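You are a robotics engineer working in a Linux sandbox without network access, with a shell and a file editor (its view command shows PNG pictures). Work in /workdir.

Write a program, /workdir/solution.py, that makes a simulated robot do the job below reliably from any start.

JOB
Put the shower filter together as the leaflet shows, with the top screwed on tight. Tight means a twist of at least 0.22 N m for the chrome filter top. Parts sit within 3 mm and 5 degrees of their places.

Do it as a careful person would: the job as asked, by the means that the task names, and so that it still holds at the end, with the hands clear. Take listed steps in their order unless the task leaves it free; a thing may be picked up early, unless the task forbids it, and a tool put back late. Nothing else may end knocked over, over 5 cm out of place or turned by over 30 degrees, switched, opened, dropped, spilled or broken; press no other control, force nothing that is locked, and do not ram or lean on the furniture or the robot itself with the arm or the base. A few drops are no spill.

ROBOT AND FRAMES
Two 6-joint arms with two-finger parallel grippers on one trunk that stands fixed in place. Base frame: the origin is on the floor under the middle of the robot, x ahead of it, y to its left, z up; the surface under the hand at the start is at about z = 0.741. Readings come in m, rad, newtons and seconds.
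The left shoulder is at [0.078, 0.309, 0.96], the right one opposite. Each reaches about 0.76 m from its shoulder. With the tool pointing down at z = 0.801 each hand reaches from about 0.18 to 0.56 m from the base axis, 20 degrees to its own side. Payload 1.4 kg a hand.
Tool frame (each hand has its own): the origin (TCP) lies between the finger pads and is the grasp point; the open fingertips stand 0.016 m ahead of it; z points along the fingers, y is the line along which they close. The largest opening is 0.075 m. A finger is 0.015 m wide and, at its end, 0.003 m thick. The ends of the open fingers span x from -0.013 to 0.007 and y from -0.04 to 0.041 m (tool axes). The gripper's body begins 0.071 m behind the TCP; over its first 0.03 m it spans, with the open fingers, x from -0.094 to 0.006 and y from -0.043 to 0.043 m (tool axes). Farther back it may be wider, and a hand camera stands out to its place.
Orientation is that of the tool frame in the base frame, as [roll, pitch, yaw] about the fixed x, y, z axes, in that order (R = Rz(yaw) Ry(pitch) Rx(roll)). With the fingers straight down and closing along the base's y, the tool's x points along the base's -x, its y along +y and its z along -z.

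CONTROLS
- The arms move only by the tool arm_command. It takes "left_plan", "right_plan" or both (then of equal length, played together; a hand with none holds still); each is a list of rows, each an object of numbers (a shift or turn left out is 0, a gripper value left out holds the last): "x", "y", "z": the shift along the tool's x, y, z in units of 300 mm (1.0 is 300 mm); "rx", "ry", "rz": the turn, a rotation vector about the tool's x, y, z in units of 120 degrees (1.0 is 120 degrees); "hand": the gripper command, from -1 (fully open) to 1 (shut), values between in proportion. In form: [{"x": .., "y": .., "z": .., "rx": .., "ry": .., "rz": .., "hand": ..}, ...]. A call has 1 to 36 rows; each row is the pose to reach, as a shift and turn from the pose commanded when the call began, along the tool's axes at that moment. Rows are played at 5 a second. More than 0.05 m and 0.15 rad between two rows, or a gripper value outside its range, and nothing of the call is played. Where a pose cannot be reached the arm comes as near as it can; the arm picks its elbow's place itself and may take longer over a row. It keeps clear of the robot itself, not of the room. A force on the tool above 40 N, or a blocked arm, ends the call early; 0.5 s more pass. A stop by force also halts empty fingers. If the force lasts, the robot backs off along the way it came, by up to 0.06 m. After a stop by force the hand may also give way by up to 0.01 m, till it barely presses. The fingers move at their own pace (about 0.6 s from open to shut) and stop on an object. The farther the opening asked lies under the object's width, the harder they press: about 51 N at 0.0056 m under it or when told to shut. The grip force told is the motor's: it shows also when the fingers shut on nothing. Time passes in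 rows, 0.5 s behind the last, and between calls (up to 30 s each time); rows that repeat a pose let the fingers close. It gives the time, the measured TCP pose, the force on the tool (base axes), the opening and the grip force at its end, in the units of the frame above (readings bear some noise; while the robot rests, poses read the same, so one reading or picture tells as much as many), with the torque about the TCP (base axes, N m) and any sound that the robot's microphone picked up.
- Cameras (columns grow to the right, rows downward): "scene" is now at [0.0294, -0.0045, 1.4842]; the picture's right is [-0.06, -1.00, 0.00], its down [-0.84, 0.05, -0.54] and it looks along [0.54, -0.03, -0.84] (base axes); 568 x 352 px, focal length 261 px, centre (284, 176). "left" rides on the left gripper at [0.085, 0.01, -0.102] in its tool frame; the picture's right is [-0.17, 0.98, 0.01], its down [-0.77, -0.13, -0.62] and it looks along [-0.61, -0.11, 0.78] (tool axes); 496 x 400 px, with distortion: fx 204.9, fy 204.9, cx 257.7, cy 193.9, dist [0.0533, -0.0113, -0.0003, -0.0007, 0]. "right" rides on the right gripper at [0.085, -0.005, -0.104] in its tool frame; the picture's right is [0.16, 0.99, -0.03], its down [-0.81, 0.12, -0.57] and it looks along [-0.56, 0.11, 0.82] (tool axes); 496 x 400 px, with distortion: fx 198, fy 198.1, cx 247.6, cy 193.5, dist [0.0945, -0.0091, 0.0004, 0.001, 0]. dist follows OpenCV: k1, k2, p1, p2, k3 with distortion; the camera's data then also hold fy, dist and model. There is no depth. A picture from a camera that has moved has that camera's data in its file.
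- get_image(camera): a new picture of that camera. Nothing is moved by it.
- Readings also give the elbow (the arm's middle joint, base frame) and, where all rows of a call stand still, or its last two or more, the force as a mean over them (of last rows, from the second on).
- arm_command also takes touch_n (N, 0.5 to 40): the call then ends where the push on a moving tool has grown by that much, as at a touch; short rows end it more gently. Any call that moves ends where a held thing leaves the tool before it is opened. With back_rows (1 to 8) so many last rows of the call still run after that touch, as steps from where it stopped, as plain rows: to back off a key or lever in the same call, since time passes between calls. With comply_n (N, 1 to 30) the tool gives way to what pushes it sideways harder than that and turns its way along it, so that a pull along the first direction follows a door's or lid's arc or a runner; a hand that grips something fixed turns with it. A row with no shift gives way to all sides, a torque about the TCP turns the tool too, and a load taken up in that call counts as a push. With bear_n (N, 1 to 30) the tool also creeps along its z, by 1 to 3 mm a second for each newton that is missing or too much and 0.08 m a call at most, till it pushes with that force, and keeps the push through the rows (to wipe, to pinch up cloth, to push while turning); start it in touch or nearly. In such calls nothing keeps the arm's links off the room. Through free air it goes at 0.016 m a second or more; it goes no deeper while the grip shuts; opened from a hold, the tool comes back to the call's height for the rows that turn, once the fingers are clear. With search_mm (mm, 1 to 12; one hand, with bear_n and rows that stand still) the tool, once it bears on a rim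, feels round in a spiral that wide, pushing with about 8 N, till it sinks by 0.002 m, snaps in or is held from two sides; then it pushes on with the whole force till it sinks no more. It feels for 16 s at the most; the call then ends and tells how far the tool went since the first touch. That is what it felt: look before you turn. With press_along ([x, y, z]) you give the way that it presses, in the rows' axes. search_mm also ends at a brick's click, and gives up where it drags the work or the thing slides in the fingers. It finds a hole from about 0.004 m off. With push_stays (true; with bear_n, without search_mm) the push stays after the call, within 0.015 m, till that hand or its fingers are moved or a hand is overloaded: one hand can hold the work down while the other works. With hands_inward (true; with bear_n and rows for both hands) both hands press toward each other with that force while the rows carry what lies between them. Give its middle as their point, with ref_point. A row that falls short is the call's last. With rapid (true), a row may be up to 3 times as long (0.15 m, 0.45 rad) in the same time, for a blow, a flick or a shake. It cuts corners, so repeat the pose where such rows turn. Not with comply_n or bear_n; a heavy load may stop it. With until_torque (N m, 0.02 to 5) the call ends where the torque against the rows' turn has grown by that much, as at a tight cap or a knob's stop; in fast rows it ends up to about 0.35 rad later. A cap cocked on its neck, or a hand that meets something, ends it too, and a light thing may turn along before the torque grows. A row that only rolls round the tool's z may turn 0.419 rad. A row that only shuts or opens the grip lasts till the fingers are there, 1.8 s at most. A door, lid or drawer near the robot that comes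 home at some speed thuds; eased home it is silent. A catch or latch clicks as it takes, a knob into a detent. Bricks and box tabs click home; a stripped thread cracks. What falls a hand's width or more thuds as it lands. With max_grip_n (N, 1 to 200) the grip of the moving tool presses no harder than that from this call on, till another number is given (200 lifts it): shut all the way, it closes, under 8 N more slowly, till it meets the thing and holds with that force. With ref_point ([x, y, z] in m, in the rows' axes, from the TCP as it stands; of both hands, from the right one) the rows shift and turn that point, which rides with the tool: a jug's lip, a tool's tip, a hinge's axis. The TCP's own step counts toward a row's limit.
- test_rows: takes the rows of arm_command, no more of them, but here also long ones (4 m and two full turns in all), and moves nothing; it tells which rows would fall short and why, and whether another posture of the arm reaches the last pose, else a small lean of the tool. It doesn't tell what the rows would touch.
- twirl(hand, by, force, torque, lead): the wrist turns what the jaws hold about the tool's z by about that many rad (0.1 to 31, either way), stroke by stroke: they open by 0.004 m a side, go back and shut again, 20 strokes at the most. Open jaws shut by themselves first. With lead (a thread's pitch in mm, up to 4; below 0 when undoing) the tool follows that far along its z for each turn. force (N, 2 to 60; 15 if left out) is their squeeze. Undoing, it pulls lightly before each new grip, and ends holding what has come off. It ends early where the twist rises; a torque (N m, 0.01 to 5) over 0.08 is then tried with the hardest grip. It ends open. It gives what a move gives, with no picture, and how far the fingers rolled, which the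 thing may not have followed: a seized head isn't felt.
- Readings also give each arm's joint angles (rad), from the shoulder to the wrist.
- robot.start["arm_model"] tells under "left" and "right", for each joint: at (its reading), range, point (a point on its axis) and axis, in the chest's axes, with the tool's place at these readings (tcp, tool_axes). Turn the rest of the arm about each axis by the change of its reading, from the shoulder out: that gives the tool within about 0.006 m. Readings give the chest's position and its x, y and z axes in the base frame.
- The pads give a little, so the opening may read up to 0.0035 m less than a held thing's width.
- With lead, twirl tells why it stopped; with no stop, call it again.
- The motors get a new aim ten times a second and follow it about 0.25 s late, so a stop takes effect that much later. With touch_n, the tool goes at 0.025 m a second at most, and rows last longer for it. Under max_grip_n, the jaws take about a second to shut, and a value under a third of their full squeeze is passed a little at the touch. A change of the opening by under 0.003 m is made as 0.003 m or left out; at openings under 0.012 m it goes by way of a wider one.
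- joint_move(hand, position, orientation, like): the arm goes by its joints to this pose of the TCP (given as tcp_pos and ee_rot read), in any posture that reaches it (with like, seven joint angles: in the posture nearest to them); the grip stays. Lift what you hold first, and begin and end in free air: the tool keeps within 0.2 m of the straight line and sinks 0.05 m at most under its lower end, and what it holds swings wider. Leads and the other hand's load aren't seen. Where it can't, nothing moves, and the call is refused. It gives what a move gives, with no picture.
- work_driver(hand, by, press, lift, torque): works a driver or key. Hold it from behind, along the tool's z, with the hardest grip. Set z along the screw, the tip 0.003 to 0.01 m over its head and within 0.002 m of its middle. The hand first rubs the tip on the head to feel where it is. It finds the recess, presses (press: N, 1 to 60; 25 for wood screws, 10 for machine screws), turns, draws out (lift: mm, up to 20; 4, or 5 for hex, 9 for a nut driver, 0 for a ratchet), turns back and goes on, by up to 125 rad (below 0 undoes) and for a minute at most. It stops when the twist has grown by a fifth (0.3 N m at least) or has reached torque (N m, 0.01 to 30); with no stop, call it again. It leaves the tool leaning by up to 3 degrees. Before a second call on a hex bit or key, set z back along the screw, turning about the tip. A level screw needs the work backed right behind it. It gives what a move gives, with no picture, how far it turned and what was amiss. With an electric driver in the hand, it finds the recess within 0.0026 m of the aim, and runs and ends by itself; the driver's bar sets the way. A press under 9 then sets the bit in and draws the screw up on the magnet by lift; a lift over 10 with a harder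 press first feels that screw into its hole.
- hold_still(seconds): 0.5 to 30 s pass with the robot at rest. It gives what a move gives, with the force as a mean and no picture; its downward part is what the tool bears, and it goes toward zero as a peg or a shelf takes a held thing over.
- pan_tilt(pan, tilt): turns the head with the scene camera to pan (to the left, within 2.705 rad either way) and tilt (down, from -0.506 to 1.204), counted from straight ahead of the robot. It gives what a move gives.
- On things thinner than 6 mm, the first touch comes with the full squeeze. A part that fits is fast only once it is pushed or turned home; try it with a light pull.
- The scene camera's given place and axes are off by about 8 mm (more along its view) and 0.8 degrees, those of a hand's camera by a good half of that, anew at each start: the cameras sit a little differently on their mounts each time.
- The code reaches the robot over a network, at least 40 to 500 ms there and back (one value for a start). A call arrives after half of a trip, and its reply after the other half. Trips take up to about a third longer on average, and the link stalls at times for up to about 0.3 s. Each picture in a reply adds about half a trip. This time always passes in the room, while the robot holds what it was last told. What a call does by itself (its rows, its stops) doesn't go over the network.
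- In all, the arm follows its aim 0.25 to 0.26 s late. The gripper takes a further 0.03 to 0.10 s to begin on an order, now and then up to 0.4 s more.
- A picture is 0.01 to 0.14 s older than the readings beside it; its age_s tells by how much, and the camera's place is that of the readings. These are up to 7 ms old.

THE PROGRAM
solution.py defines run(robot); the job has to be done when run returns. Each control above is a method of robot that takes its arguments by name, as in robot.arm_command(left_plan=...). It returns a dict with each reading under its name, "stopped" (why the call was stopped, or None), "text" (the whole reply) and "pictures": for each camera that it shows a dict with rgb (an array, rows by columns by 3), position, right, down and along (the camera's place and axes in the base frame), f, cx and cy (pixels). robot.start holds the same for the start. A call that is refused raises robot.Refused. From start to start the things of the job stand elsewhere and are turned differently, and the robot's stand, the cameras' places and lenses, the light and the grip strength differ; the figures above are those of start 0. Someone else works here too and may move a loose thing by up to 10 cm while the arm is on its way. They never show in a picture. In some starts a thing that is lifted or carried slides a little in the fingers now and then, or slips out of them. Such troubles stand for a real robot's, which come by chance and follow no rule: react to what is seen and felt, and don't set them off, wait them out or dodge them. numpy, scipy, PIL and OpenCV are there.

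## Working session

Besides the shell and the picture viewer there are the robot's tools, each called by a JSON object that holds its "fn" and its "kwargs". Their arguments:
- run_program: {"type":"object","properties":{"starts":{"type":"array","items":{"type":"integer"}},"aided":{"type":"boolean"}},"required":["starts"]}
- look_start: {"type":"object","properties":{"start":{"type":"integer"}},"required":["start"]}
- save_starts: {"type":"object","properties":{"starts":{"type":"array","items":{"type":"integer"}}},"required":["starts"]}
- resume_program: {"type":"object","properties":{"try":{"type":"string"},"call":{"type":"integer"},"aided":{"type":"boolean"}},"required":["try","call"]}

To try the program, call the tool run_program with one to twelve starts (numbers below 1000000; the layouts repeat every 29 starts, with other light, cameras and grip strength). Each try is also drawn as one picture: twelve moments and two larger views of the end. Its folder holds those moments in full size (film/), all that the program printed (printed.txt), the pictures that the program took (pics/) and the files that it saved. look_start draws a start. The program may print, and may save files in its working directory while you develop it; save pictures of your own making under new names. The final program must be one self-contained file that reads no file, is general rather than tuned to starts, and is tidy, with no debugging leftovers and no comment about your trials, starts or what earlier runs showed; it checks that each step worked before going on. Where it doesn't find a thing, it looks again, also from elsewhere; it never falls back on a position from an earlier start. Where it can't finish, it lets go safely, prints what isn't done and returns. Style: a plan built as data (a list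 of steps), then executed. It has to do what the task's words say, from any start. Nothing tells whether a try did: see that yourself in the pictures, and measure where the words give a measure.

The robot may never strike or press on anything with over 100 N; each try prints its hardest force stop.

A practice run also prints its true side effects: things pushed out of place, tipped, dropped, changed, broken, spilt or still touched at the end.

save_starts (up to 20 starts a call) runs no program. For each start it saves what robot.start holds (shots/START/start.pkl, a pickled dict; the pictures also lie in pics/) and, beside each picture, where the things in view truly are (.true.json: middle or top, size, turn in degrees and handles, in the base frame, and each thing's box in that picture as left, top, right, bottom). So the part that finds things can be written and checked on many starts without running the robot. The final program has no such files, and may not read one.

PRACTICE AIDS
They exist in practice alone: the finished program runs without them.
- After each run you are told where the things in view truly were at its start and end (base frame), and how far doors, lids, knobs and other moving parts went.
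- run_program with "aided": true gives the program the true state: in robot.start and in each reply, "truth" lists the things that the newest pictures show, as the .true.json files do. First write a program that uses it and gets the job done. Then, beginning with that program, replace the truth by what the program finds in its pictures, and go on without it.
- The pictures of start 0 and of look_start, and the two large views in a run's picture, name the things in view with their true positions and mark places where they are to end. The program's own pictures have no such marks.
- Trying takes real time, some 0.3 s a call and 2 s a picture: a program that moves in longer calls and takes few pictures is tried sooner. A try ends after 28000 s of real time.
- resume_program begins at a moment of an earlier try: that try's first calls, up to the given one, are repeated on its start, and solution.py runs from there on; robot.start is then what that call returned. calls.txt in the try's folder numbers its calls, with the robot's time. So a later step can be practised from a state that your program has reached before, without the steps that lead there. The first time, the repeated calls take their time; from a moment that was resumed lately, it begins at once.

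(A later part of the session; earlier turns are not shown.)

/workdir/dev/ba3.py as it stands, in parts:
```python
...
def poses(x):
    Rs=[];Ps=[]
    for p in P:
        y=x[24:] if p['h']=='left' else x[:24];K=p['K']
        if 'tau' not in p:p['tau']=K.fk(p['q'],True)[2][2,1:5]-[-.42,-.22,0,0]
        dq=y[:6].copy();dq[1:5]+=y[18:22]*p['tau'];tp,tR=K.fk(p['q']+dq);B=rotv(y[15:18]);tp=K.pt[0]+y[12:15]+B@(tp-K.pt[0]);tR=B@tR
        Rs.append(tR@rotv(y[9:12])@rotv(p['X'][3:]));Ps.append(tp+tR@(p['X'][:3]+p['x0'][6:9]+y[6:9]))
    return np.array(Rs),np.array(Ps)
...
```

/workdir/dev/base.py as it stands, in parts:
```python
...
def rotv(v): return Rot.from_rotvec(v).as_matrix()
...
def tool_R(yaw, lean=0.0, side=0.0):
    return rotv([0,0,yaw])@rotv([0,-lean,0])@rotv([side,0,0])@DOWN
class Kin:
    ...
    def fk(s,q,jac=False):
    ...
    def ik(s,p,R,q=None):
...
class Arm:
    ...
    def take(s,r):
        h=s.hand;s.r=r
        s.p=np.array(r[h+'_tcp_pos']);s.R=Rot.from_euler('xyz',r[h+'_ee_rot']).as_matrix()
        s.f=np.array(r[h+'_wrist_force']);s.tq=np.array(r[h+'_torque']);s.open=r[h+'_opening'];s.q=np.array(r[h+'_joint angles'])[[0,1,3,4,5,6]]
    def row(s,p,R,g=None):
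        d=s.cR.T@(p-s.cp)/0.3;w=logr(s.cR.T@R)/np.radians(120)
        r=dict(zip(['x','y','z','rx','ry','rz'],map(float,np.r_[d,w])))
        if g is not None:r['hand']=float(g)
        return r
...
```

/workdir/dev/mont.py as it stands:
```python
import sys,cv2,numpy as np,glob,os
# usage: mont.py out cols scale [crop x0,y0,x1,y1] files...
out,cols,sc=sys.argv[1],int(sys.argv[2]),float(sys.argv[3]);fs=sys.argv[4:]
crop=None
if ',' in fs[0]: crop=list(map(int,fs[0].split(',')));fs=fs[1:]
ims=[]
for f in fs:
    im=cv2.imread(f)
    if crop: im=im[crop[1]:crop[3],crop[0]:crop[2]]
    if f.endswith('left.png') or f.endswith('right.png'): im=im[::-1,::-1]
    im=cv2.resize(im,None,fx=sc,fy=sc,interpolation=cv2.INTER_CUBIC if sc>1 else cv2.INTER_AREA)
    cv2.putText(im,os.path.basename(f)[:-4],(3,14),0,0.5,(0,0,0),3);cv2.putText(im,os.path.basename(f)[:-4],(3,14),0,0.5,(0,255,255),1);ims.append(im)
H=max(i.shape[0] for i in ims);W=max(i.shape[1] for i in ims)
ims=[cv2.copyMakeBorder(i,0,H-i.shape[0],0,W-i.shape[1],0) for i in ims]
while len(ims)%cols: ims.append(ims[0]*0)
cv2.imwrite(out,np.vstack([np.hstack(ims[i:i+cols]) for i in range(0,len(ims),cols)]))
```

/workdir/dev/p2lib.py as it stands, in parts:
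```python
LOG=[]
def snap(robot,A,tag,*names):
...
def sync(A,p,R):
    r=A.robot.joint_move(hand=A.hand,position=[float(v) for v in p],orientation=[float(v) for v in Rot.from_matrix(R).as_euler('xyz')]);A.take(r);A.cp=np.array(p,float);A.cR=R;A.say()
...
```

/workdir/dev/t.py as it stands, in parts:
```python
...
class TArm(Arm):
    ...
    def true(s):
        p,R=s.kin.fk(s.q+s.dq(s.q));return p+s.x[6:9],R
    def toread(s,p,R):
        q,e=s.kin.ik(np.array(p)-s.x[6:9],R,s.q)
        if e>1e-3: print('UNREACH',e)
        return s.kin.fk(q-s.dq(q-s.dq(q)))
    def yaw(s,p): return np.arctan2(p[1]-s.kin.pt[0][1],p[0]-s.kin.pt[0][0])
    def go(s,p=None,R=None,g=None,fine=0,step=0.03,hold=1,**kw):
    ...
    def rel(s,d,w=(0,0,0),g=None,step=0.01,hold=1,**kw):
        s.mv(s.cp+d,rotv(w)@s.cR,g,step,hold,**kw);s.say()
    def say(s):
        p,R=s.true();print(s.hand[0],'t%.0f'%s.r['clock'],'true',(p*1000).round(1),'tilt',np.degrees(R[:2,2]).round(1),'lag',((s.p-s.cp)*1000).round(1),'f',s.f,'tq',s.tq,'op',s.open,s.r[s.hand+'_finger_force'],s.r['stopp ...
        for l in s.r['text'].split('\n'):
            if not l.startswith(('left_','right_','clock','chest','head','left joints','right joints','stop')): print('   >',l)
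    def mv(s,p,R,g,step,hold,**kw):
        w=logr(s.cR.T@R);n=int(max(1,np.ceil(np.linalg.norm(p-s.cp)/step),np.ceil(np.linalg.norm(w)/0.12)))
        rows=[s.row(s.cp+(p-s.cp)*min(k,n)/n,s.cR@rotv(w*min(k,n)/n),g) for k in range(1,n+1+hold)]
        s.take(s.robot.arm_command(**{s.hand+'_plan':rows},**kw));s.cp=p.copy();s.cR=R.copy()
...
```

{"fn": "resume_program", "kwargs": {"try": "011_start6", "call": 166, "aided": true}}

```text
start 6: the program ran to its end; ended at 333 s after 61 calls; force stops 0; side effects: filter top is still touched; filter top was turned back after it was tightened; picture: runs/013_start6/film.png
truly, at the start (base frame, m): chrome filter foot middle [0.43, -0.014, 0.786], turned -143.0 degrees; blue sealing washer middle [0.453, -0.177, 0.751], turned -64.0 degrees; mineral cartridge middle [0.459, 0.173, 0.751], turned -120.0 degrees; cotton cartridge middle [0.544, 0.156, 0.751], turned -134.0 degrees; carbon cartridge middle [0.452, 0.103, 0.751], turned 24.0 degrees; clear filter shell middle [0.539, -0.159, 0.773], turned -168.0 degrees; chrome filter top middle [0.466, -0.271, 0.759], turned 52.0 degrees; green filter tray middle [0.5, -0.229, 0.741], turned -89.0 degrees; blue cartridge tray middle [0.493, 0.171, 0.741], turned -82.0 degrees
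truly, at the end (base frame, m): chrome filter foot middle [0.299, -0.004, 0.786], turned 141.0 degrees; blue sealing washer middle [0.299, -0.004, 0.756], turned -102.0 degrees; mineral cartridge middle [0.298, -0.004, 0.769], turned 119.0 degrees; cotton cartridge middle [0.299, -0.005, 0.79], turned 105.0 degrees; carbon cartridge middle [0.299, -0.004, 0.811], turned -88.0 degrees; clear filter shell middle [0.3, -0.004, 0.791], turned 139.0 degrees; chrome filter top middle [0.299, -0.004, 0.842], turned 121.0 degrees; blue cartridge tray middle [0.493, 0.171, 0.741], turned -82.0 degrees; green filter tray middle [0.5, -0.228, 0.741], turned -89.0 degrees; filter leaflet middle [0.742, 0.024, 0.86], turned -99.0 degrees
0.837]
   T top [0.303, 0.001, 0.843] yaw 98.0 tilt 0 [0.825, 0.861]
r t269 true [302.1   0.2 835.8] tilt [-0.1  0.5] lag [-0.2  1.1  4. ] f [-0.6 -0.7  0.4] tq [ 0.04  0.01 -0.02] op 0.0746 0.0 
r t275 true [307.2  -0.3 834.6] tilt [ 0.6 -0.6] lag [ 0.4 -3.7  1. ] f [ 4.   0.2 11. ] tq [-0.14  0.03  0.07] op 0.0574 20.3 
   T foot [0.303, 0.001, 0.786] yaw -132.0 tilt 0 [0.734, 0.837]
   T top [0.303, 0.001, 0.842] yaw -15.0 tilt 0 [0.824, 0.861]
r t279 true [304.5  -3.2 806.3] tilt [-0.3 -0.8] lag [  2.   -1.6 -25.9] f [0.8 2.9 0. ] tq [ 0.    0.02 -0.04] op 0.075 0.0 
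r t285 true [303.3  -3.3 800.9] tilt [-0.5 -1.8] lag [ -2.4  -5.9 -32.7] f [-0.6 -1.2  9.6] tq [-0.15 -0.04  0.06] op 0.0539 16.2 
   T foot [0.302, 0.0, 0.786] yaw -137.0 tilt 0 [0.734, 0.837]
   T top [0.302, 0.0, 0.842] yaw -123.0 tilt 0 [0.823, 0.86]
r t289 true [305.6   1.7 799.8] tilt [0.9 0.6] lag [  4.    3.6 -32.1] f [-2.3 -0.3 10.7] tq [ 0.11 -0.11 -0.06] op 0.0748 0.2 
r t295 true [298.8  -6.6 801.2] tilt [-1.7 -2. ] lag [ -7.2  -9.5 -32.5] f [ 0.6 -0.9 10.1] tq [0.1  0.02 0.08] op 0.0539 18.6 
   T foot [0.295, -0.004, 0.786] yaw 141.0 tilt 0 [0.734, 0.837]
   T top [0.295, -0.004, 0.842] yaw -157.0 tilt 0 [0.824, 0.86]
r t299 true [304.1   4.2 800.4] tilt [1.  0.9] lag [  2.    6.3 -31.5] f [-0.7  3.3 11.2] tq [ 0.01 -0.1  -0.1 ] op 0.0746 0.2 
r t306 true [305.3  -7.8 800.2] tilt [-0.5 -1.8] lag [ -0.6  -9.8 -33. ] f [ 1.1 -4.3 13.1] tq [0.22 0.03 0.08] op 0.0537 16.6 
   T foot [0.297, -0.005, 0.786] yaw 142.0 tilt 0 [0.734, 0.837]
   T top [0.297, -0.004, 0.842] yaw 165.0 tilt 0 [0.823, 0.86]
r t310 true [304.5   5.2 800.1] tilt [1.1 0.8] lag [  2.8   7.  -31.9] f [-1.5  2.5 11.6] tq [ 0.02 -0.12 -0.11] op 0.0744 0.1 
r t317 true [307.9  -7.4 800.4] tilt [-0.2 -1.7] lag [  2.1  -9.8 -33. ] f [ 2.6 -2.3 12.6] tq [0.19 0.03 0.13] op 0.0537 17.6 
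   T foot [0.298, -0.005, 0.786] yaw 141.0 tilt 0 [0.734, 0.838]
   T top [0.298, -0.005, 0.842] yaw 115.0 tilt 0 [0.823, 0.86]
r t321 true [305.3   6.3 800.1] tilt [1.3 1.1] lag [  3.4   7.9 -32.2] f [-1.8  2.9 12. ] tq [-0.02 -0.12 -0.1 ] op 0.0746 0.0 
r t329 true [310.6  -6.9 800.5] tilt [ 0.4 -1.7] lag [  4.8  -9.6 -33.5] f [ 1.1 -2.7 13.5] tq [ 0.13 -0.16  0.08] op 0.0526 19.6 
   T foot [0.298, -0.004, 0.786] yaw 140.0 tilt 0 [0.734, 0.837]
   T top [0.298, -0.004, 0.841] yaw 68.0 tilt 0 [0.823, 0.86]
r t332 true [306.    7.8 799.5] tilt [1.4 1.3] lag [  4.3   9.5 -32.5] f [-2.1  1.5 12.3] tq [ 0.02 -0.11 -0.14] op 0.0744 0.1
```

```bash
cd /workdir && head -18 runs/013_start6/printed.txt | cut -c1-300; python3 dev/mont.py view/a.png 4 0.9 $(ls runs/013_start6/pics/*.png | tail -13 | head -8)
```

```text
r t224 true [306.2 -46.4 924.4] tilt [12.1 13.2] lag [ 3.9  4.  -0.6] f [2.1 2.2 1. ] tq [ 0.01 -0.04  0.01] op 0.0673 0.1 
l t225 true [250.7 143.9 919.1] tilt [ 16.6 -39. ] lag [2.4 0.2 2. ] f [0.9 0.3 1.5] tq [0.04 0.04 0.01] op 0.0561 0.1 
   T top [0.466, -0.27, 0.759] yaw 51.0 tilt 0 [0.741, 0.778]
   T top [0.43, -0.272, 0.919] yaw 51.0 tilt 2 [0.899, 0.938]
hover err [-1. -4. -5.] tilt 1
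hover err [0. 1. 2.] tilt 1
r t253 true [308.9  -0.3 849.7] tilt [3.6 5.3] lag [-0.8  2.8  5.9] f [-0.5  0.5  1.1] tq [-0.02  0.06 -0.02] op 0.0574 19.8 
   T top [0.303, 0.001, 0.846] yaw 98.0 tilt 0 [0.827, 0.864]
   moved [  0.1   1.6 -12.8]
r t255 true [308.7  -0.5 846.1] tilt [3.6 5.3] lag [-0.9  2.8 18.6] f [ 1.4  1.1 10.3] tq [0.04 0.04 0.  ] op 0.0574 19.2 
   T top [0.303, 0.001, 0.843] yaw 98.0 tilt 0 [0.824, 0.861]
r t259 true [307.3  -4.7 869. ] tilt [2.6 3.7] lag [-3.1 -1.3 -8.9] f [-1.4 -0.5 -1.8] tq [0.05 0.01 0.01] op 0.0746 0.0 
   T foot [0.303, 0.001, 0.786] yaw -132.0 tilt 0 [0.734, 0.837]
   T top [0.303, 0.001, 0.843] yaw 98.0 tilt 0 [0.825, 0.861]
r t269 true [302.1   0.2 835.8] tilt [-0.1  0.5] lag [-0.2  1.1  4. ] f [-0.6 -0.7  0.4] tq [ 0.04  0.01 -0.02] op 0.0746 0.0 
r t275 true [307.2  -0.3 834.6] tilt [ 0.6 -0.6] lag [ 0.4 -3.7  1. ] f [ 4.   0.2 11. ] tq [-0.14  0.03  0.07] op 0.0574 20.3 
   T foot [0.303, 0.001, 0.786] yaw -132.0 tilt 0 [0.734, 0.837]
   T top [0.303, 0.001, 0.842] yaw -15.0 tilt 0 [0.824, 0.861]
```

View /workdir/view/a.png

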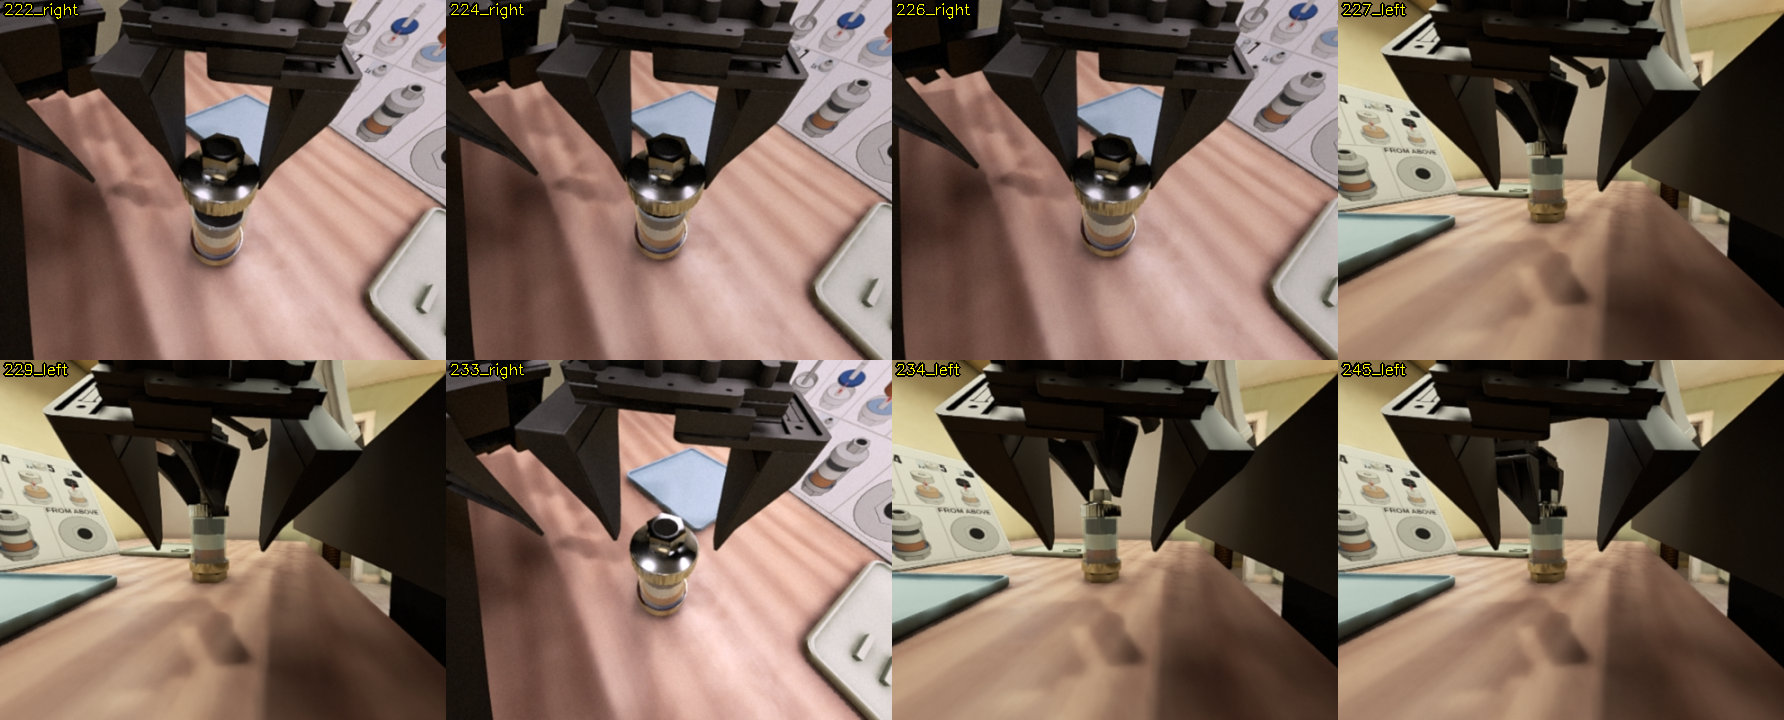

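```bash
cd /workdir && grep -n "26[0-9]\.\|27[0-5]\." runs/013_start6/calls.txt; cat > dev/p6.py <<'E'
def run(robot):
  try:
    R=TArm(robot,'right');L=TArm(robot,'left');R.say()
    for k in range(6):
        R.take(robot.twirl(hand='right',by=6.28,lead=1.5));R.say();print(R.q);snap(robot,L,'turn','top','foot')
  finally: pickle.dump(LOG,open('log.pkl','wb'))
E
cat dev/base.py dev/model6.py dev/t.py dev/p2lib.py dev/p6.py > solution.py
```

```text
197:197 262.1 s arm_command
198:198 263.2 s arm_command
199:199 264.2 s arm_command
200:200 265.9 s arm_command
201:201 267.0 s arm_command
202:202 268.1 s arm_command
203:203 269.1 s arm_command
204:204 272.0 s arm_command
205:205 275.1 s arm_command
206:206 275.3 s get_image
```

{"fn": "resume_program", "kwargs": {"try": "013_start6", "call": 203, "aided": true}}

```text
start 6: the program ran to its end; ended at 664 s after 12 calls; force stops 0; side effects: the hand isn't clear of filter top; picture: runs/014_start6/film.png
truly, at the start (base frame, m): chrome filter foot middle [0.43, -0.014, 0.786], turned -143.0 degrees; blue sealing washer middle [0.453, -0.177, 0.751], turned -64.0 degrees; mineral cartridge middle [0.459, 0.173, 0.751], turned -120.0 degrees; cotton cartridge middle [0.544, 0.156, 0.751], turned -134.0 degrees; carbon cartridge middle [0.452, 0.103, 0.751], turned 24.0 degrees; clear filter shell middle [0.539, -0.159, 0.773], turned -168.0 degrees; chrome filter top middle [0.466, -0.271, 0.759], turned 52.0 degrees; green filter tray middle [0.5, -0.229, 0.741], turned -89.0 degrees; blue cartridge tray middle [0.493, 0.171, 0.741], turned -82.0 degrees
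truly, at the end (base frame, m): chrome filter foot middle [0.301, 0.03, 0.786], turned -38.0 degrees; blue sealing washer middle [0.301, 0.029, 0.756], turned 79.0 degrees; mineral cartridge middle [0.301, 0.03, 0.769], turned -60.0 degrees; cotton cartridge middle [0.301, 0.029, 0.79], turned -74.0 degrees; carbon cartridge middle [0.301, 0.03, 0.811], turned 94.0 degrees; clear filter shell middle [0.301, 0.03, 0.791], turned -39.0 degrees; chrome filter top middle [0.301, 0.03, 0.84], turned -64.0 degrees; blue cartridge tray middle [0.493, 0.171, 0.741], turned -82.0 degrees; green filter tray middle [0.5, -0.228, 0.741], turned -89.0 degrees; filter leaflet middle [0.742, 0.024, 0.86], turned -99.0 degrees
r t269 true [302.1   0.2 835.8] tilt [-0.1  0.5] lag [0. 0. 0.] f [-0.8 -1.2  1.3] tq [-0.01  0.03 -0.01] op 0.0746 0.0 
r t334 true [298.5  -1.1 821.2] tilt [-0.1 -0.2] lag [ -8.2  -4.9 -16.3] f [ 0.5  0.8 -0.1] tq [-0.01  0.03  0.02] op 0.0748 0.1 
   > fingers rolled: 6.283
   > strokes: 5
[0.822 0.648 1.623 0.876 1.59  0.997]
   T foot [0.29, 0.004, 0.786] yaw 140.0 tilt 0 [0.734, 0.837]
   T top [0.29, 0.004, 0.842] yaw 103.0 tilt 0 [0.823, 0.86]
r t402 true [298.9  11.4 834.4] tilt [1.3 1. ] lag [-10.2   9.7  -4.7] f [ 0.5 -0.4 -0.4] tq [ 0.04 -0.02  0.18] op 0.0748 0.1 
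   > fingers rolled: 3.875
   > strokes: 4
[0.845 0.492 1.826 0.796 1.593 2.004]
   T foot [0.297, 0.018, 0.786] yaw 58.0 tilt 0 [0.734, 0.837]
   T top [0.297, 0.018, 0.841] yaw -114.0 tilt 0 [0.823, 0.859]
r t455 true [302.5  11.  814.4] tilt [0.9 0.3] lag [ -6.1   8.5 -24.3] f [ 0.2 -0.4  1.5] tq [ 0.02 -0.06  0.08] op 0.0554 14.5 the arm has no room for the strokes
   > fingers rolled: 0.052
   > strokes: 3
[0.826 0.59  1.754 0.782 1.595 1.662]
   T foot [0.296, 0.018, 0.786] yaw 59.0 tilt 0 [0.734, 0.837]
   T top [0.296, 0.018, 0.841] yaw -113.0 tilt 0 [0.823, 0.859]
r t532 true [302.7  11.4 805.4] tilt [0.3 0.3] lag [ -5.4   9.5 -32.5] f [0.3 1.2 0.4] tq [ 0.01  0.05 -0.01] op 0.0748 0.1 
   > fingers rolled: 2.635
   > strokes: 6
[0.822 0.627 1.733 0.773 1.587 1.578]
   T foot [0.297, 0.019, 0.786] yaw 6.0 tilt 0 [0.734, 0.837]
   T top [0.297, 0.019, 0.841] yaw 102.0 tilt 0 [0.822, 0.859]
r t598 true [305.8  20.9 799.6] tilt [-0.2  0.3] lag [ -3.7  20.4 -38.8] f [-0.7 -0.8  1.1] tq [-0.06 -0.01  0.16] op 0.0748 0.0 
   > fingers rolled: 3.107
   > strokes: 3
[0.843 0.62  1.775 0.744 1.58  2.004]
   T foot [0.3, 0.029, 0.786] yaw -38.0 tilt 0 [0.734, 0.837]
   T top [0.3, 0.029, 0.84] yaw -64.0 tilt 0 [0.822, 0.858]
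r t664 true [307.6  23.7 800.3] tilt [-0.7  0.7] lag [ -1.2  22.6 -38.8] f [-0.2 -0.5  1.4] tq [-0.01  0.02  0.14] op 0.0748 0.0 
   > fingers rolled: 0.052
   > strokes: 3
[0.84  0.63  1.756 0.754 1.569 2.004]
   T foot [0.301, 0.03, 0.786] yaw -38.0 tilt 0 [0.734, 0.837]
   T top [0.301, 0.03, 0.84] yaw -64.0 tilt 0 [0.822, 0.858]
```

```bash
cd /workdir && cat > dev/p6.py <<'E'
def run(robot):
    R=TArm(robot,'right');L=TArm(robot,'left')
    sync(R,R.p+0.03*Z,R.R)
    c=np.array([0.303,0.001,0.836]);D=[]
    R.go(c,tool_R(R.yaw(c))@rotv([0,0,-1.0]),step=0.01,fine=3);R.say()
    R.go(g=1,hold=5,max_grip_n=200);p0=R.cp.copy();R0=R.cR.copy()
    for d,w in [((0,0,-.01),0),((0,0,-.02),0),((0,0,-.03),0),((.005,0,-.03),0),((-.005,0,-.03),0),((0,0.005,-.03),0),((0,-.005,-.03),0),((0,0,-.03),(.03,0,0)),((0,0,-.03),(-.03,0,0)),((0,0,-.03),(0,.03,0)),((0,0,-.03),(0,-.03,0)),((0,0,-.03),(0,0,-.1)),((0,0,-.03),(0,0,-.3)),((0,0,-.02),(0,0,-.6)),((0,0,0),(0,0,-.6))]:
        R.mv(p0+d,rotv(np.zeros(3)+w)@R0,None,0.005,3);q=R.kin.ik(R.p,R.R,R.q)[0];qc=R.kin.ik(R.cp,R.cR,R.q)[0]
        J=R.kin.fk(q,True)[2];tau=-J.T@np.r_[R.r.get('right_mean force',R.f),R.tq];D.append(np.r_[qc-q,tau]);print(((qc-q)*1000).round(0),tau.round(2),R.f)
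    D=np.array(D)
    for j in range(6): print(j,np.polyfit(D[:,j],D[:,6+j],1),D[:,j]@D[:,6+j]/(D[:,j]@D[:,j]))
    snap(robot,L,'turn','top','foot')
E
cat dev/base.py dev/model6.py dev/t.py dev/p2lib.py dev/p6.py > solution.py
```

```text
(no output)
```

{"fn": "resume_program", "kwargs": {"try": "013_start6", "call": 203, "aided": true}}

```text
start 6: the program ran to its end; ended at 303 s after 22 calls; force stops 0; side effects: filter top is still touched; picture: runs/015_start6/film.png
truly, at the start (base frame, m): chrome filter foot middle [0.43, -0.014, 0.786], turned -143.0 degrees; blue sealing washer middle [0.453, -0.177, 0.751], turned -64.0 degrees; mineral cartridge middle [0.459, 0.173, 0.751], turned -120.0 degrees; cotton cartridge middle [0.544, 0.156, 0.751], turned -134.0 degrees; carbon cartridge middle [0.452, 0.103, 0.751], turned 24.0 degrees; clear filter shell middle [0.539, -0.159, 0.773], turned -168.0 degrees; chrome filter top middle [0.466, -0.271, 0.759], turned 52.0 degrees; green filter tray middle [0.5, -0.229, 0.741], turned -89.0 degrees; blue cartridge tray middle [0.493, 0.171, 0.741], turned -82.0 degrees
truly, at the end (base frame, m): chrome filter foot middle [0.302, 0.0, 0.786], turned -133.0 degrees; blue sealing washer middle [0.302, 0.001, 0.756], turned -16.0 degrees; mineral cartridge middle [0.303, 0.0, 0.769], turned -155.0 degrees; cotton cartridge middle [0.303, 0.0, 0.79], turned -169.0 degrees; carbon cartridge middle [0.302, 0.0, 0.811], turned -1.0 degrees; clear filter shell middle [0.303, 0.0, 0.791], turned -134.0 degrees; chrome filter top middle [0.302, 0.0, 0.843], turned 65.0 degrees; blue cartridge tray middle [0.493, 0.171, 0.741], turned -82.0 degrees; green filter tray middle [0.5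, -0.228, 0.741], turned -89.0 degrees; filter leaflet middle [0.742, 0.024, 0.86], turned -99.0 degrees
r t270 true [300.9  -2.8 856.2] tilt [-0.9 -0.7] lag [-1.6 -4.1 -9.5] f [-1.6 -0.7 -1.1] tq [ 0.03 -0.01 -0.04] op 0.0746 0.0 
r t275 true [302.5   0.7 835.3] tilt [0.  0.6] lag [-0.5  1.1  4.1] f [-1.1 -0.9 -0.8] tq [ 0.01  0.02 -0.05] op 0.0746 0.0 
[ -1.  27.  16. -28.  -0.  -3.] [ 0.03  1.57  0.91 -0.18  0.   -0.05] [0.5 1.2 4.2]
[ -1.  41.  32. -58.  -1.  -4.] [-0.07  4.12  2.43 -0.33 -0.13  0.03] [ 0.2  1.6 11.9]
[ -2.  59.  44. -88.  -0.  -3.] [-0.31  5.84  3.44 -0.49 -0.12  0.04] [-0.6  2.  15.1]
[ -9.  68.  28. -82.  -1. -13.] [-0.41  4.74  1.92 -1.22  0.06 -0.14] [-2.4 -1.3 14.8]
[  1.  56.  49. -86.  -8.   3.] [-0.13  5.67  3.6  -0.19 -0.21  0.13] [ 1.   1.  14.9]
[ -0.  69.  25. -83.  -8.  -1.] [ 0.07  4.46  1.48 -1.44 -0.13 -0.09] [-0.4 -2.5 13.6]
[-10.  56.  49. -83.  -8. -11.] [-0.87  5.93  3.87 -0.18 -0.01  0.04] [-0.6  2.3 15.9]
[-10.  58.  44. -96. -22. -11.] [-0.7   5.61  3.4  -0.48 -0.13 -0.03] [-0.7  1.  15.6]
[ -0.  75.  19. -60.   6.   2.] [ 0.01  4.49  1.69 -1.19 -0.09 -0.07] [-1.6 -2.5 14.2]
[ -5.  63.  32. -72. -18.  -5.] [-0.4   5.07  2.36 -1.03 -0.14 -0.11] [-0.5 -0.1 15.1]
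[ -0.  61.  44. -95.   8.   2.] [-0.45  6.07  3.68 -0.37 -0.06  0.03] [-0.4  1.7 17.9]
[ -7.  68.  25. -73. -14.  12.] [-0.07  4.82  1.93 -1.21 -0.12 -0.03] [-2.4 -2.3 14.5]
[ -5.  71.  20. -69. -11.  16.] [-0.18  4.8   1.88 -1.3  -0.11 -0.02] [-1.4 -1.7 14.8]
[ -0.  50.  13. -45.  -9.  16.] [ 0.05  3.31  1.19 -1.04 -0.07  0.02] [-0.4  0.   9.1]
[ 1. 14. -6.  2. -9. 18.] [ 0.17 -0.31 -1.15 -0.93 -0.05 -0.03] [-1.3 -2.6  0.8]
0 [54.4564 -0.0387] 59.378274067962806
1 [82.0855 -0.1561] 79.50491565085903
2 [84.068 -0.259] 77.01487784967318
3 [-1.6156 -0.8817] 9.736321441264538
4 [ 2.8022 -0.0703] 7.129523840279001
5 [ 1.4317 -0.0215] 1.1600287375119598
   T foot [0.302, 0.0, 0.786] yaw -133.0 tilt 1 [0.734, 0.838]
   T top [0.302, 0.0, 0.843] yaw 65.0 tilt 1 [0.824, 0.862]
```

```bash
cd /workdir && cat >> dev/p2lib.py <<'E'
KQ=np.array([80,80,80,10,10,10.])
def play(A,poses,g=None,**kw):
    A.take(A.robot.arm_command(**{A.hand+'_plan':[A.row(p,R,g) for p,R in poses]},**kw));A.cp,A.cR=poses[-1]
    if A.r['stopped']: A.say()
def pressed(A,p,R,F):
    cp,cR=A.toread(p,R);q=A.kin.ik(cp,cR,A.q)[0];J=A.kin.fk(q,True)[2];return A.kin.fk(q-F*J[2]/KQ)
def lag(A): return A.kin.ik(A.cp,A.cR,A.q)[0]-A.kin.ik(A.p,A.R,A.q)[0]
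E
cat > dev/p6.py <<'E'
def run(robot):
  try:
    R=TArm(robot,'right');L=TArm(robot,'left')
    u=np.array([np.cos(1.2),-np.sin(1.2),0]);sync(L,L.p-0.06*u,L.R)
    sync(R,R.p+0.04*Z,R.R)
    c=np.array([0.303,0.001,0.864]);R0=tool_R(R.yaw(c));ro=lambda a:R0@rotv([0,0,a])
    R.go(c+.01*Z,ro(-1.57),g=-0.2);R.go(c,step=0.01,fine=3)
    for k in range(9):
        R.go(g=1,hold=4,max_grip_n=200);op=R.open;F=20 if k<2 else 30
        play(R,[pressed(R,c,ro(-1.57),F*j/5) for j in range(1,6)]);o=[]
        for a in np.linspace(-1.57,1.57,5)[1:]:
            play(R,[pressed(R,c,ro(a-0.785*(1-j/6)),F) for j in range(1,7)]);o+=['%d/%.2f'%(lag(R)[5]*1000,R.tq[2])]
        print(k,op,R.open,o,R.f,((R.true()[0]-c)*1000).round(1));T=snap(robot,L,'turn','top','foot')
        play(R,[pressed(R,c,ro(1.57-lag(R)[5]),F*j/5) for j in (5,4,3,2,1,0,0)])
        R.go(g=-0.2,hold=3);c=np.r_[T['top']['c'][:2],T['top']['foot_top_z'][1]+0.003]
        play(R,[pressed(R,c,ro(a),-4) for a in np.linspace(1.57,-1.57,24)]);R.go(c,ro(-1.57),fine=2)
    R.rel(0.08*Z)
  finally: pickle.dump(LOG,open('log.pkl','wb'))
E
cat dev/base.py dev/model6.py dev/t.py dev/p2lib.py dev/p6.py > solution.py
```

```text
(no output)
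```

{"fn": "resume_program", "kwargs": {"try": "013_start6", "call": 203, "aided": true}}

```text
start 6: the program crashed; ended at 269 s after 1 calls; force stops 0; side effects: the hand isn't clear of filter top; picture: runs/016_start6/film.png
truly, at the start (base frame, m): chrome filter foot middle [0.43, -0.014, 0.786], turned -143.0 degrees; blue sealing washer middle [0.453, -0.177, 0.751], turned -64.0 degrees; mineral cartridge middle [0.459, 0.173, 0.751], turned -120.0 degrees; cotton cartridge middle [0.544, 0.156, 0.751], turned -134.0 degrees; carbon cartridge middle [0.452, 0.103, 0.751], turned 24.0 degrees; clear filter shell middle [0.539, -0.159, 0.773], turned -168.0 degrees; chrome filter top middle [0.466, -0.271, 0.759], turned 52.0 degrees; green filter tray middle [0.5, -0.229, 0.741], turned -89.0 degrees; blue cartridge tray middle [0.493, 0.171, 0.741], turned -82.0 degrees
truly, at the end (base frame, m): chrome filter foot middle [0.303, 0.001, 0.786], turned -132.0 degrees; blue sealing washer middle [0.303, 0.001, 0.756], turned -16.0 degrees; mineral cartridge middle [0.303, 0.0, 0.769], turned -154.0 degrees; cotton cartridge middle [0.304, 0.0, 0.79], turned -168.0 degrees; carbon cartridge middle [0.303, 0.0, 0.811], turned 0.0 degrees; clear filter shell middle [0.304, 0.001, 0.791], turned -133.0 degrees; chrome filter top middle [0.303, 0.001, 0.843], turned 98.0 degrees; blue cartridge tray middle [0.493, 0.171, 0.741], turned -82.0 degrees; green filter tray middle [0.5, -0.228, 0.741], turned -89.0 degrees; filter leaflet middle [0.742, 0.024, 0.86], turned -99.0 degrees
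Traceback (most recent call last):
  File "solution.py", line 171, in run
    u=np.array([np.cos(1.2),-np.sin(1.2),0]);sync(L,L.p-0.06*u,L.R)
                                             ~~~~^^^^^^^^^^^^^^^^^^
  File "solution.py", line 148, in sync
    r=A.robot.joint_move(hand=A.hand,position=[float(v) for v in p],orientation=[float(v) for v in Rot.from_matrix(R).as_euler('xyz')]);A.take(r);A.cp=np.array(p,float);A.cR=R;A.say()
Refused: it found no way there; nothing moved
```

```bash
cd /workdir && sed -i 's/sync(L,L.p-0.06\*u,L.R)/L.rel(np.array([0,0.07,0.01]))/' dev/p6.py && cat dev/base.py dev/model6.py dev/t.py dev/p2lib.py dev/p6.py > solution.py
```

```text
(no output)
```

{"fn": "resume_program", "kwargs": {"try": "013_start6", "call": 203, "aided": true}}

```text
start 6: the program ran to its end; ended at 497 s after 124 calls; force stops 0; side effects: none; picture: runs/017_start6/film.png
truly, at the start (base frame, m): chrome filter foot middle [0.43, -0.014, 0.786], turned -143.0 degrees; blue sealing washer middle [0.453, -0.177, 0.751], turned -64.0 degrees; mineral cartridge middle [0.459, 0.173, 0.751], turned -120.0 degrees; cotton cartridge middle [0.544, 0.156, 0.751], turned -134.0 degrees; carbon cartridge middle [0.452, 0.103, 0.751], turned 24.0 degrees; clear filter shell middle [0.539, -0.159, 0.773], turned -168.0 degrees; chrome filter top middle [0.466, -0.271, 0.759], turned 52.0 degrees; green filter tray middle [0.5, -0.229, 0.741], turned -89.0 degrees; blue cartridge tray middle [0.493, 0.171, 0.741], turned -82.0 degrees
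truly, at the end (base frame, m): chrome filter foot middle [0.26, -0.033, 0.786], turned -117.0 degrees; blue sealing washer middle [0.26, -0.033, 0.756], turned -1.0 degrees; mineral cartridge middle [0.261, -0.034, 0.769], turned -141.0 degrees; cotton cartridge middle [0.261, -0.033, 0.79], turned -156.0 degrees; carbon cartridge middle [0.261, -0.033, 0.811], turned 16.0 degrees; clear filter shell middle [0.26, -0.033, 0.791], turned -126.0 degrees; chrome filter top middle [0.26, -0.033, 0.837], turned -21.0 degrees; blue cartridge tray middle [0.493, 0.171, 0.741], turned -82.0 degrees; green filter tray middle [0.5, -0.228, 0.741], turned -89.0 degrees
l t272 true [251.2 206.3 816.6] tilt [ 15.4 -37.5] lag [-4.5  1.8 -6.2] f [-0.6 -0.5 -1.6] tq [0.   0.01 0.02] op 0.075 0.1 
r t272 true [300.9  -1.7 867.3] tilt [-0.6 -0.4] lag [-2.  -3.4 -8.3] f [ 0.   0.2 -0.9] tq [ 0.07 -0.03 -0.01] op 0.0746 0.1 
0 0.0348 0.0345 ['23/0.07', '23/0.07', '18/0.07', '12/0.10'] [ 1.  -0.6 17.1] [ 3.3 -3.9 -4.3]
   T foot [0.303, 0.001, 0.786] yaw -133.0 tilt 0 [0.734, 0.837]
   T top [0.303, 0.001, 0.842] yaw -84.0 tilt 0 [0.824, 0.86]
1 0.0345 0.0345 ['21/0.11', '19/0.11', '14/0.01', '12/0.05'] [ 1.6  1.3 19.5] [ 2.6 -3.  -3.8]
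   T foot [0.303, 0.001, 0.786] yaw -133.0 tilt 0 [0.734, 0.837]
   T top [0.303, 0.001, 0.841] yaw 97.0 tilt 0 [0.823, 0.859]
2 0.0345 0.0343 ['19/0.08', '21/0.07', '19/0.06', '11/0.07'] [ 2.   0.6 27.2] [ 1.7 -6.1 -5.9]
   T foot [0.303, 0.001, 0.786] yaw -133.0 tilt 0 [0.734, 0.837]
   T top [0.303, 0.001, 0.84] yaw -84.0 tilt 0 [0.822, 0.859]
3 0.0345 0.0345 ['21/0.05', '21/0.07', '18/0.08', '7/0.05'] [ 3.1  1.2 27.5] [ 0.5 -5.7 -7.3]
   T foot [0.302, 0.001, 0.786] yaw -133.0 tilt 0 [0.734, 0.837]
   T top [0.302, 0.001, 0.839] yaw 96.0 tilt 0 [0.821, 0.858]
4 0.0345 0.0345 ['20/0.09', '22/0.07', '20/0.02', '12/0.05'] [ 1.6  0.1 27.5] [ 1.8 -5.7 -6.8]
   T foot [0.302, 0.001, 0.786] yaw -133.0 tilt 0 [0.734, 0.837]
   T top [0.302, 0.001, 0.839] yaw -84.0 tilt 0 [0.82, 0.857]
5 0.0264 0.0264 ['24/0.05', '25/0.11', '14/0.06', '10/0.06'] [ 2.2  1.  28.7] [-1.8 -5.5 -4.2]
   T foot [0.301, 0.0, 0.786] yaw -140.0 tilt 1 [0.734, 0.838]
   T top [0.301, 0.0, 0.838] yaw 81.0 tilt 1 [0.819, 0.857]
6 0.0264 0.0264 ['26/0.04', '23/0.10', '35/0.14', '41/0.16'] [-1.2 -1.2 29.2] [-11.8 -12.6  -6.2]
   T foot [0.285, -0.006, 0.786] yaw 167.0 tilt 2 [0.734, 0.839]
   T top [0.285, -0.005, 0.838] yaw -97.0 tilt 2 [0.818, 0.857]
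7 0.0262 0.0264 ['39/0.23', '33/0.14', '31/0.18', '36/0.22'] [-4.7  0.  26. ] [-24.1   1.3  -1.5]
   T foot [0.254, 0.004, 0.786] yaw -11.0 tilt 0 [0.734, 0.838]
   T top [0.254, 0.004, 0.837] yaw 85.0 tilt 0 [0.819, 0.856]
8 0.0 0.0 ['20/0.08', '21/0.10', '30/0.12', '20/0.13'] [ 1.4  1.  20.7] [12.4 -7.6 -3.9]
   T foot [0.26, -0.029, 0.787] yaw -117.0 tilt 5 [0.733, 0.842]
   T top [0.26, -0.025, 0.839] yaw -21.0 tilt 5 [0.817, 0.86]
r t496 true [253.2 -32.2 924.7] tilt [3.3 0.6] lag [ 6.2  2.1 10.7] f [-0.4 -0.4 -1.7] tq [ 0.02 -0.02  0.03] op 0.0451 0.1
```

```bash
cd /workdir && grep -n "get_image" runs/017_start6/calls.txt | tail -5; sed -n 286,294p runs/017_start6/calls.txt; cat > dev/p7.py <<'E'
def run(robot):
  global VERB
  VERB=True
  try:
    R=TArm(robot,'right');L=TArm(robot,'left')
    sync(R,R.p+0.04*Z,R.R)
    b=np.array([0.301,0.0,0.734]);c=b+0.129*Z
    ro=lambda a,t=0:tool_R(1.5708,t)@rotv([0,0,a+1.5708-R.yaw(c)])
    R.go(c+.01*Z,ro(-1.57),g=-0.2);R.go(c,step=0.01,fine=3)
    R.go(g=1,hold=4,max_grip_n=200)
    t=0.44;ax=-ro(0,t)[:,2];cup=b+0.040*Z;c2=cup+ax*0.108
    R.go(c+0.022*Z);R.go(c2+0.008*Z,ro(-1.57,t),step=0.008)
    RL=tool_R(-1.5708,0.785);u=np.array([0,-1.,0])
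    L.go(cup-0.09*u+0.03*Z,RL,g=-1);T=snap(robot,L,'cup','top','foot')
    ax=(T['top']['c']-T['foot']['c']);ax/=np.linalg.norm(ax);cup=T['foot']['c']-ax*0.0315
    L.go(cup-0.05*u+0.01*Z,fine=2);L.go(cup-RL[:,2]*0.003,step=0.01,fine=2);snap(robot,L,'cup','top','foot');snap(robot,R,'cup');robot.get_image(camera='scene')
    L.go(g=1,hold=4,max_grip_n=200)
    c2=R.true()[0]
    for a in np.linspace(-1.57,1.97,13)[1:]:
        play(R,[pressed(R,c2,ro(a-0.295*(1-j/3),t),0) for j in range(1,4)]);T=snap(robot,L,'turn')
        print('%.2f lag %d tq %.2f left %.2f'%(a,lag(R)[5]*1000,R.tq@ax,L.tq@ax),R.f,L.f,R.open,L.open,T['top']['yaw'],T['foot']['yaw'],T['foot']['centre'],[l for l in R.r['text'].split('\n') if not l.startswith(('left','right','clock','chest','head'))])
  finally: pickle.dump(LOG,open('log.pkl','wb'))
E
cat dev/base.py dev/model6.py dev/t.py dev/p2lib.py dev/p7.py > solution.py
```

```text
268:268 385.3 s get_image
281:281 409.1 s get_image
294:294 433.1 s get_image
307:307 457.3 s get_image
320:320 481.4 s get_image
286 420.8 s arm_command
287 421.9 s arm_command
288 423.7 s arm_command
289 425.4 s arm_command
290 427.3 s arm_command
291 429.2 s arm_command
292 431.1 s arm_command
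293 433.0 s arm_command
294 433.1 s get_image
```

{"fn": "resume_program", "kwargs": {"try": "017_start6", "call": 287, "aided": true}}

```text
start 6: the program ran to its end; ended at 460 s after 44 calls; force stops 0; side effects: filter foot is still touched; filter top is still touched; picture: runs/018_start6/film.png
truly, at the start (base frame, m): chrome filter foot middle [0.43, -0.014, 0.786], turned -143.0 degrees; blue sealing washer middle [0.453, -0.177, 0.751], turned -64.0 degrees; mineral cartridge middle [0.459, 0.173, 0.751], turned -120.0 degrees; cotton cartridge middle [0.544, 0.156, 0.751], turned -134.0 degrees; carbon cartridge middle [0.452, 0.103, 0.751], turned 24.0 degrees; clear filter shell middle [0.539, -0.159, 0.773], turned -168.0 degrees; chrome filter top middle [0.466, -0.271, 0.759], turned 52.0 degrees; green filter tray middle [0.5, -0.229, 0.741], turned -89.0 degrees; blue cartridge tray middle [0.493, 0.171, 0.741], turned -82.0 degrees
truly, at the end (base frame, m): chrome filter foot middle [0.281, -0.036, 0.792], turned -145.0 degrees; blue sealing washer middle [0.279, -0.023, 0.765], turned -23.0 degrees; mineral cartridge middle [0.28, -0.029, 0.776], turned -168.0 degrees; cotton cartridge middle [0.281, -0.039, 0.795], turned -178.0 degrees; carbon cartridge middle [0.281, -0.048, 0.814], turned -6.0 degrees; clear filter shell middle [0.28, -0.039, 0.796], turned -152.0 degrees; chrome filter top middle [0.282, -0.06, 0.838], turned 42.0 degrees; blue cartridge tray middle [0.493, 0.171, 0.741], turned -82.0 degrees; green filter tray middle [0.5, -0.228, 0.741], turned -89.0 degrees
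] tq [-0.05  0.08 -0.01] op 0.0264 51.4 
r t430 true [294.7  -8.6 870.1] tilt [-1.8 -1.8] lag [ -6.1  -7.9 -15.1] f [-1.  -1.1 -6.1] tq [-0.01 -0.02 -0.08] op 0.0264 50.9 
r t432 true [291.4 -56.2 865.5] tilt [-2.4 21. ] lag [ -8.6 -10.  -14.3] f [ 2.3  1.5 -3.2] tq [-0.15  0.01 -0.02] op 0.0264 50.9 
l t434 true [302.   91.  810.1] tilt [  0.9 -40.9] lag [1.  1.4 5.3] f [-0.9  1.1  1. ] tq [-0.05 -0.04  0.05] op 0.075 0.1 
   T foot [0.285, -0.031, 0.792] yaw -142.0 tilt 22 [0.729, 0.855]
   T top [0.288, -0.051, 0.84] yaw 79.0 tilt 22 [0.809, 0.871]
l t438 true [283.4  29.9 773.6] tilt [ -0.7 -40.6] lag [-1.4  1.   5. ] f [-1.4  1.2  0.8] tq [-0.02  0.02 -0.03] op 0.075 0.2 
l t442 true [282.5 -16.4 766. ] tilt [ -0.3 -40.5] lag [-1.1  2.2  6.4] f [-0.7  0.6  0.6] tq [-0.02  0.03 -0.03] op 0.075 0.1 
   T foot [0.286, -0.032, 0.792] yaw -142.0 tilt 22 [0.729, 0.855]
   T top [0.288, -0.051, 0.84] yaw 79.0 tilt 22 [0.809, 0.871]
l t445 true [283.5 -16.2 764.1] tilt [ -0.1 -40.2] lag [-0.3  2.4  4.6] f [-1.9  2.8 -0.4] tq [-0.27 -0.14 -0.09] op 0.0592 50.7 
-1.28 lag 25 tq 0.13 left -0.04 [-0.2 -2.8  0.5] [-1.9  2.8 -0.4] 0.0264 0.0592 63.0 -144.0 [0.282, -0.035, 0.792] []
-0.98 lag 23 tq 0.05 left -0.04 [-0.5 -2.1 -0.3] [-1.9  2.8 -0.4] 0.0264 0.0592 46.0 -145.0 [0.281, -0.036, 0.792] []
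-0.69 lag 243 tq 0.05 left -0.04 [ 1.1 -2.2 -0.6] [-1.9  2.8 -0.4] 0.0264 0.0592 42.0 -145.0 [0.281, -0.036, 0.792] []
-0.39 lag 506 tq 0.08 left -0.04 [ 0.  -2.6  0.1] [-1.9  2.8 -0.4] 0.0264 0.0592 42.0 -145.0 [0.281, -0.036, 0.792] []
-0.10 lag 766 tq 0.09 left -0.04 [ 0.5 -1.9 -0.5] [-1.9  2.8 -0.4] 0.0264 0.0592 42.0 -145.0 [0.281, -0.036, 0.792] []
0.20 lag 1024 tq 0.11 left -0.04 [ 0.5 -3.1 -0.2] [-1.9  2.8 -0.4] 0.0264 0.0592 42.0 -145.0 [0.281, -0.036, 0.792] []
0.49 lag 1279 tq 0.10 left -0.04 [ 0.1 -2.2 -0.8] [-1.9  2.8 -0.4] 0.0264 0.0592 42.0 -145.0 [0.281, -0.036, 0.792] []
0.79 lag 1539 tq 0.12 left -0.04 [-0.2 -2.2  0.3] [-1.9  2.8 -0.4] 0.0264 0.0592 42.0 -145.0 [0.281, -0.036, 0.792] []
1.08 lag 1803 tq 0.12 left -0.04 [-0.2 -1.  -0.3] [-1.9  2.8 -0.4] 0.0264 0.0592 42.0 -145.0 [0.281, -0.036, 0.792] []
1.38 lag 2073 tq 0.11 left -0.04 [ 0.1 -1.7 -0.5] [-1.9  2.8 -0.4] 0.0264 0.0592 42.0 -145.0 [0.281, -0.036, 0.792] []
1.67 lag 2353 tq 0.08 left -0.04 [-0.2 -3.  -1.4] [-1.9  2.8 -0.4] 0.0264 0.0592 42.0 -145.0 [0.281, -0.036, 0.792] []
1.97 lag 2644 tq 0.11 left -0.04 [-0.3 -1.4  0.4] [-1.9  2.8 -0.4] 0.0264 0.0592 42.0 -145.0 [0.281, -0.036, 0.792] []
```

```bash
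cd /workdir && python3 - <<'E'
import pickle
L=pickle.load(open('runs/018_start6/log.pkl','rb'))
for l in L[:4]: print(l['tag'],l['hand'],l['read']['right_joint angles'],l['read']['left_joint angles'])
E
python3 dev/mont.py view/a.png 2 1.5 $(ls runs/018_start6/pics/*.png | tail -16 | head -4)
```

```text
cup left [0.822, 0.138, 0.0, 2.185, 0.572, 1.304, -1.674] [0.456, 0.244, 0.0, 2.461, 0.04, 0.89, -0.942]
cup left [0.82, 0.138, 0.0, 2.185, 0.572, 1.304, -1.674] [0.784, 0.524, 0.0, 2.323, -0.284, 1.047, -0.613]
cup right [0.822, 0.138, 0.0, 2.185, 0.572, 1.304, -1.674] [0.08, -0.168, 0.0, 2.868, 0.061, 0.894, -0.951]
turn left [0.815, 0.136, 0.0, 2.187, 0.572, 1.306, -1.674] [0.787, 0.529, 0.0, 2.321, -0.284, 1.056, -0.632]
```

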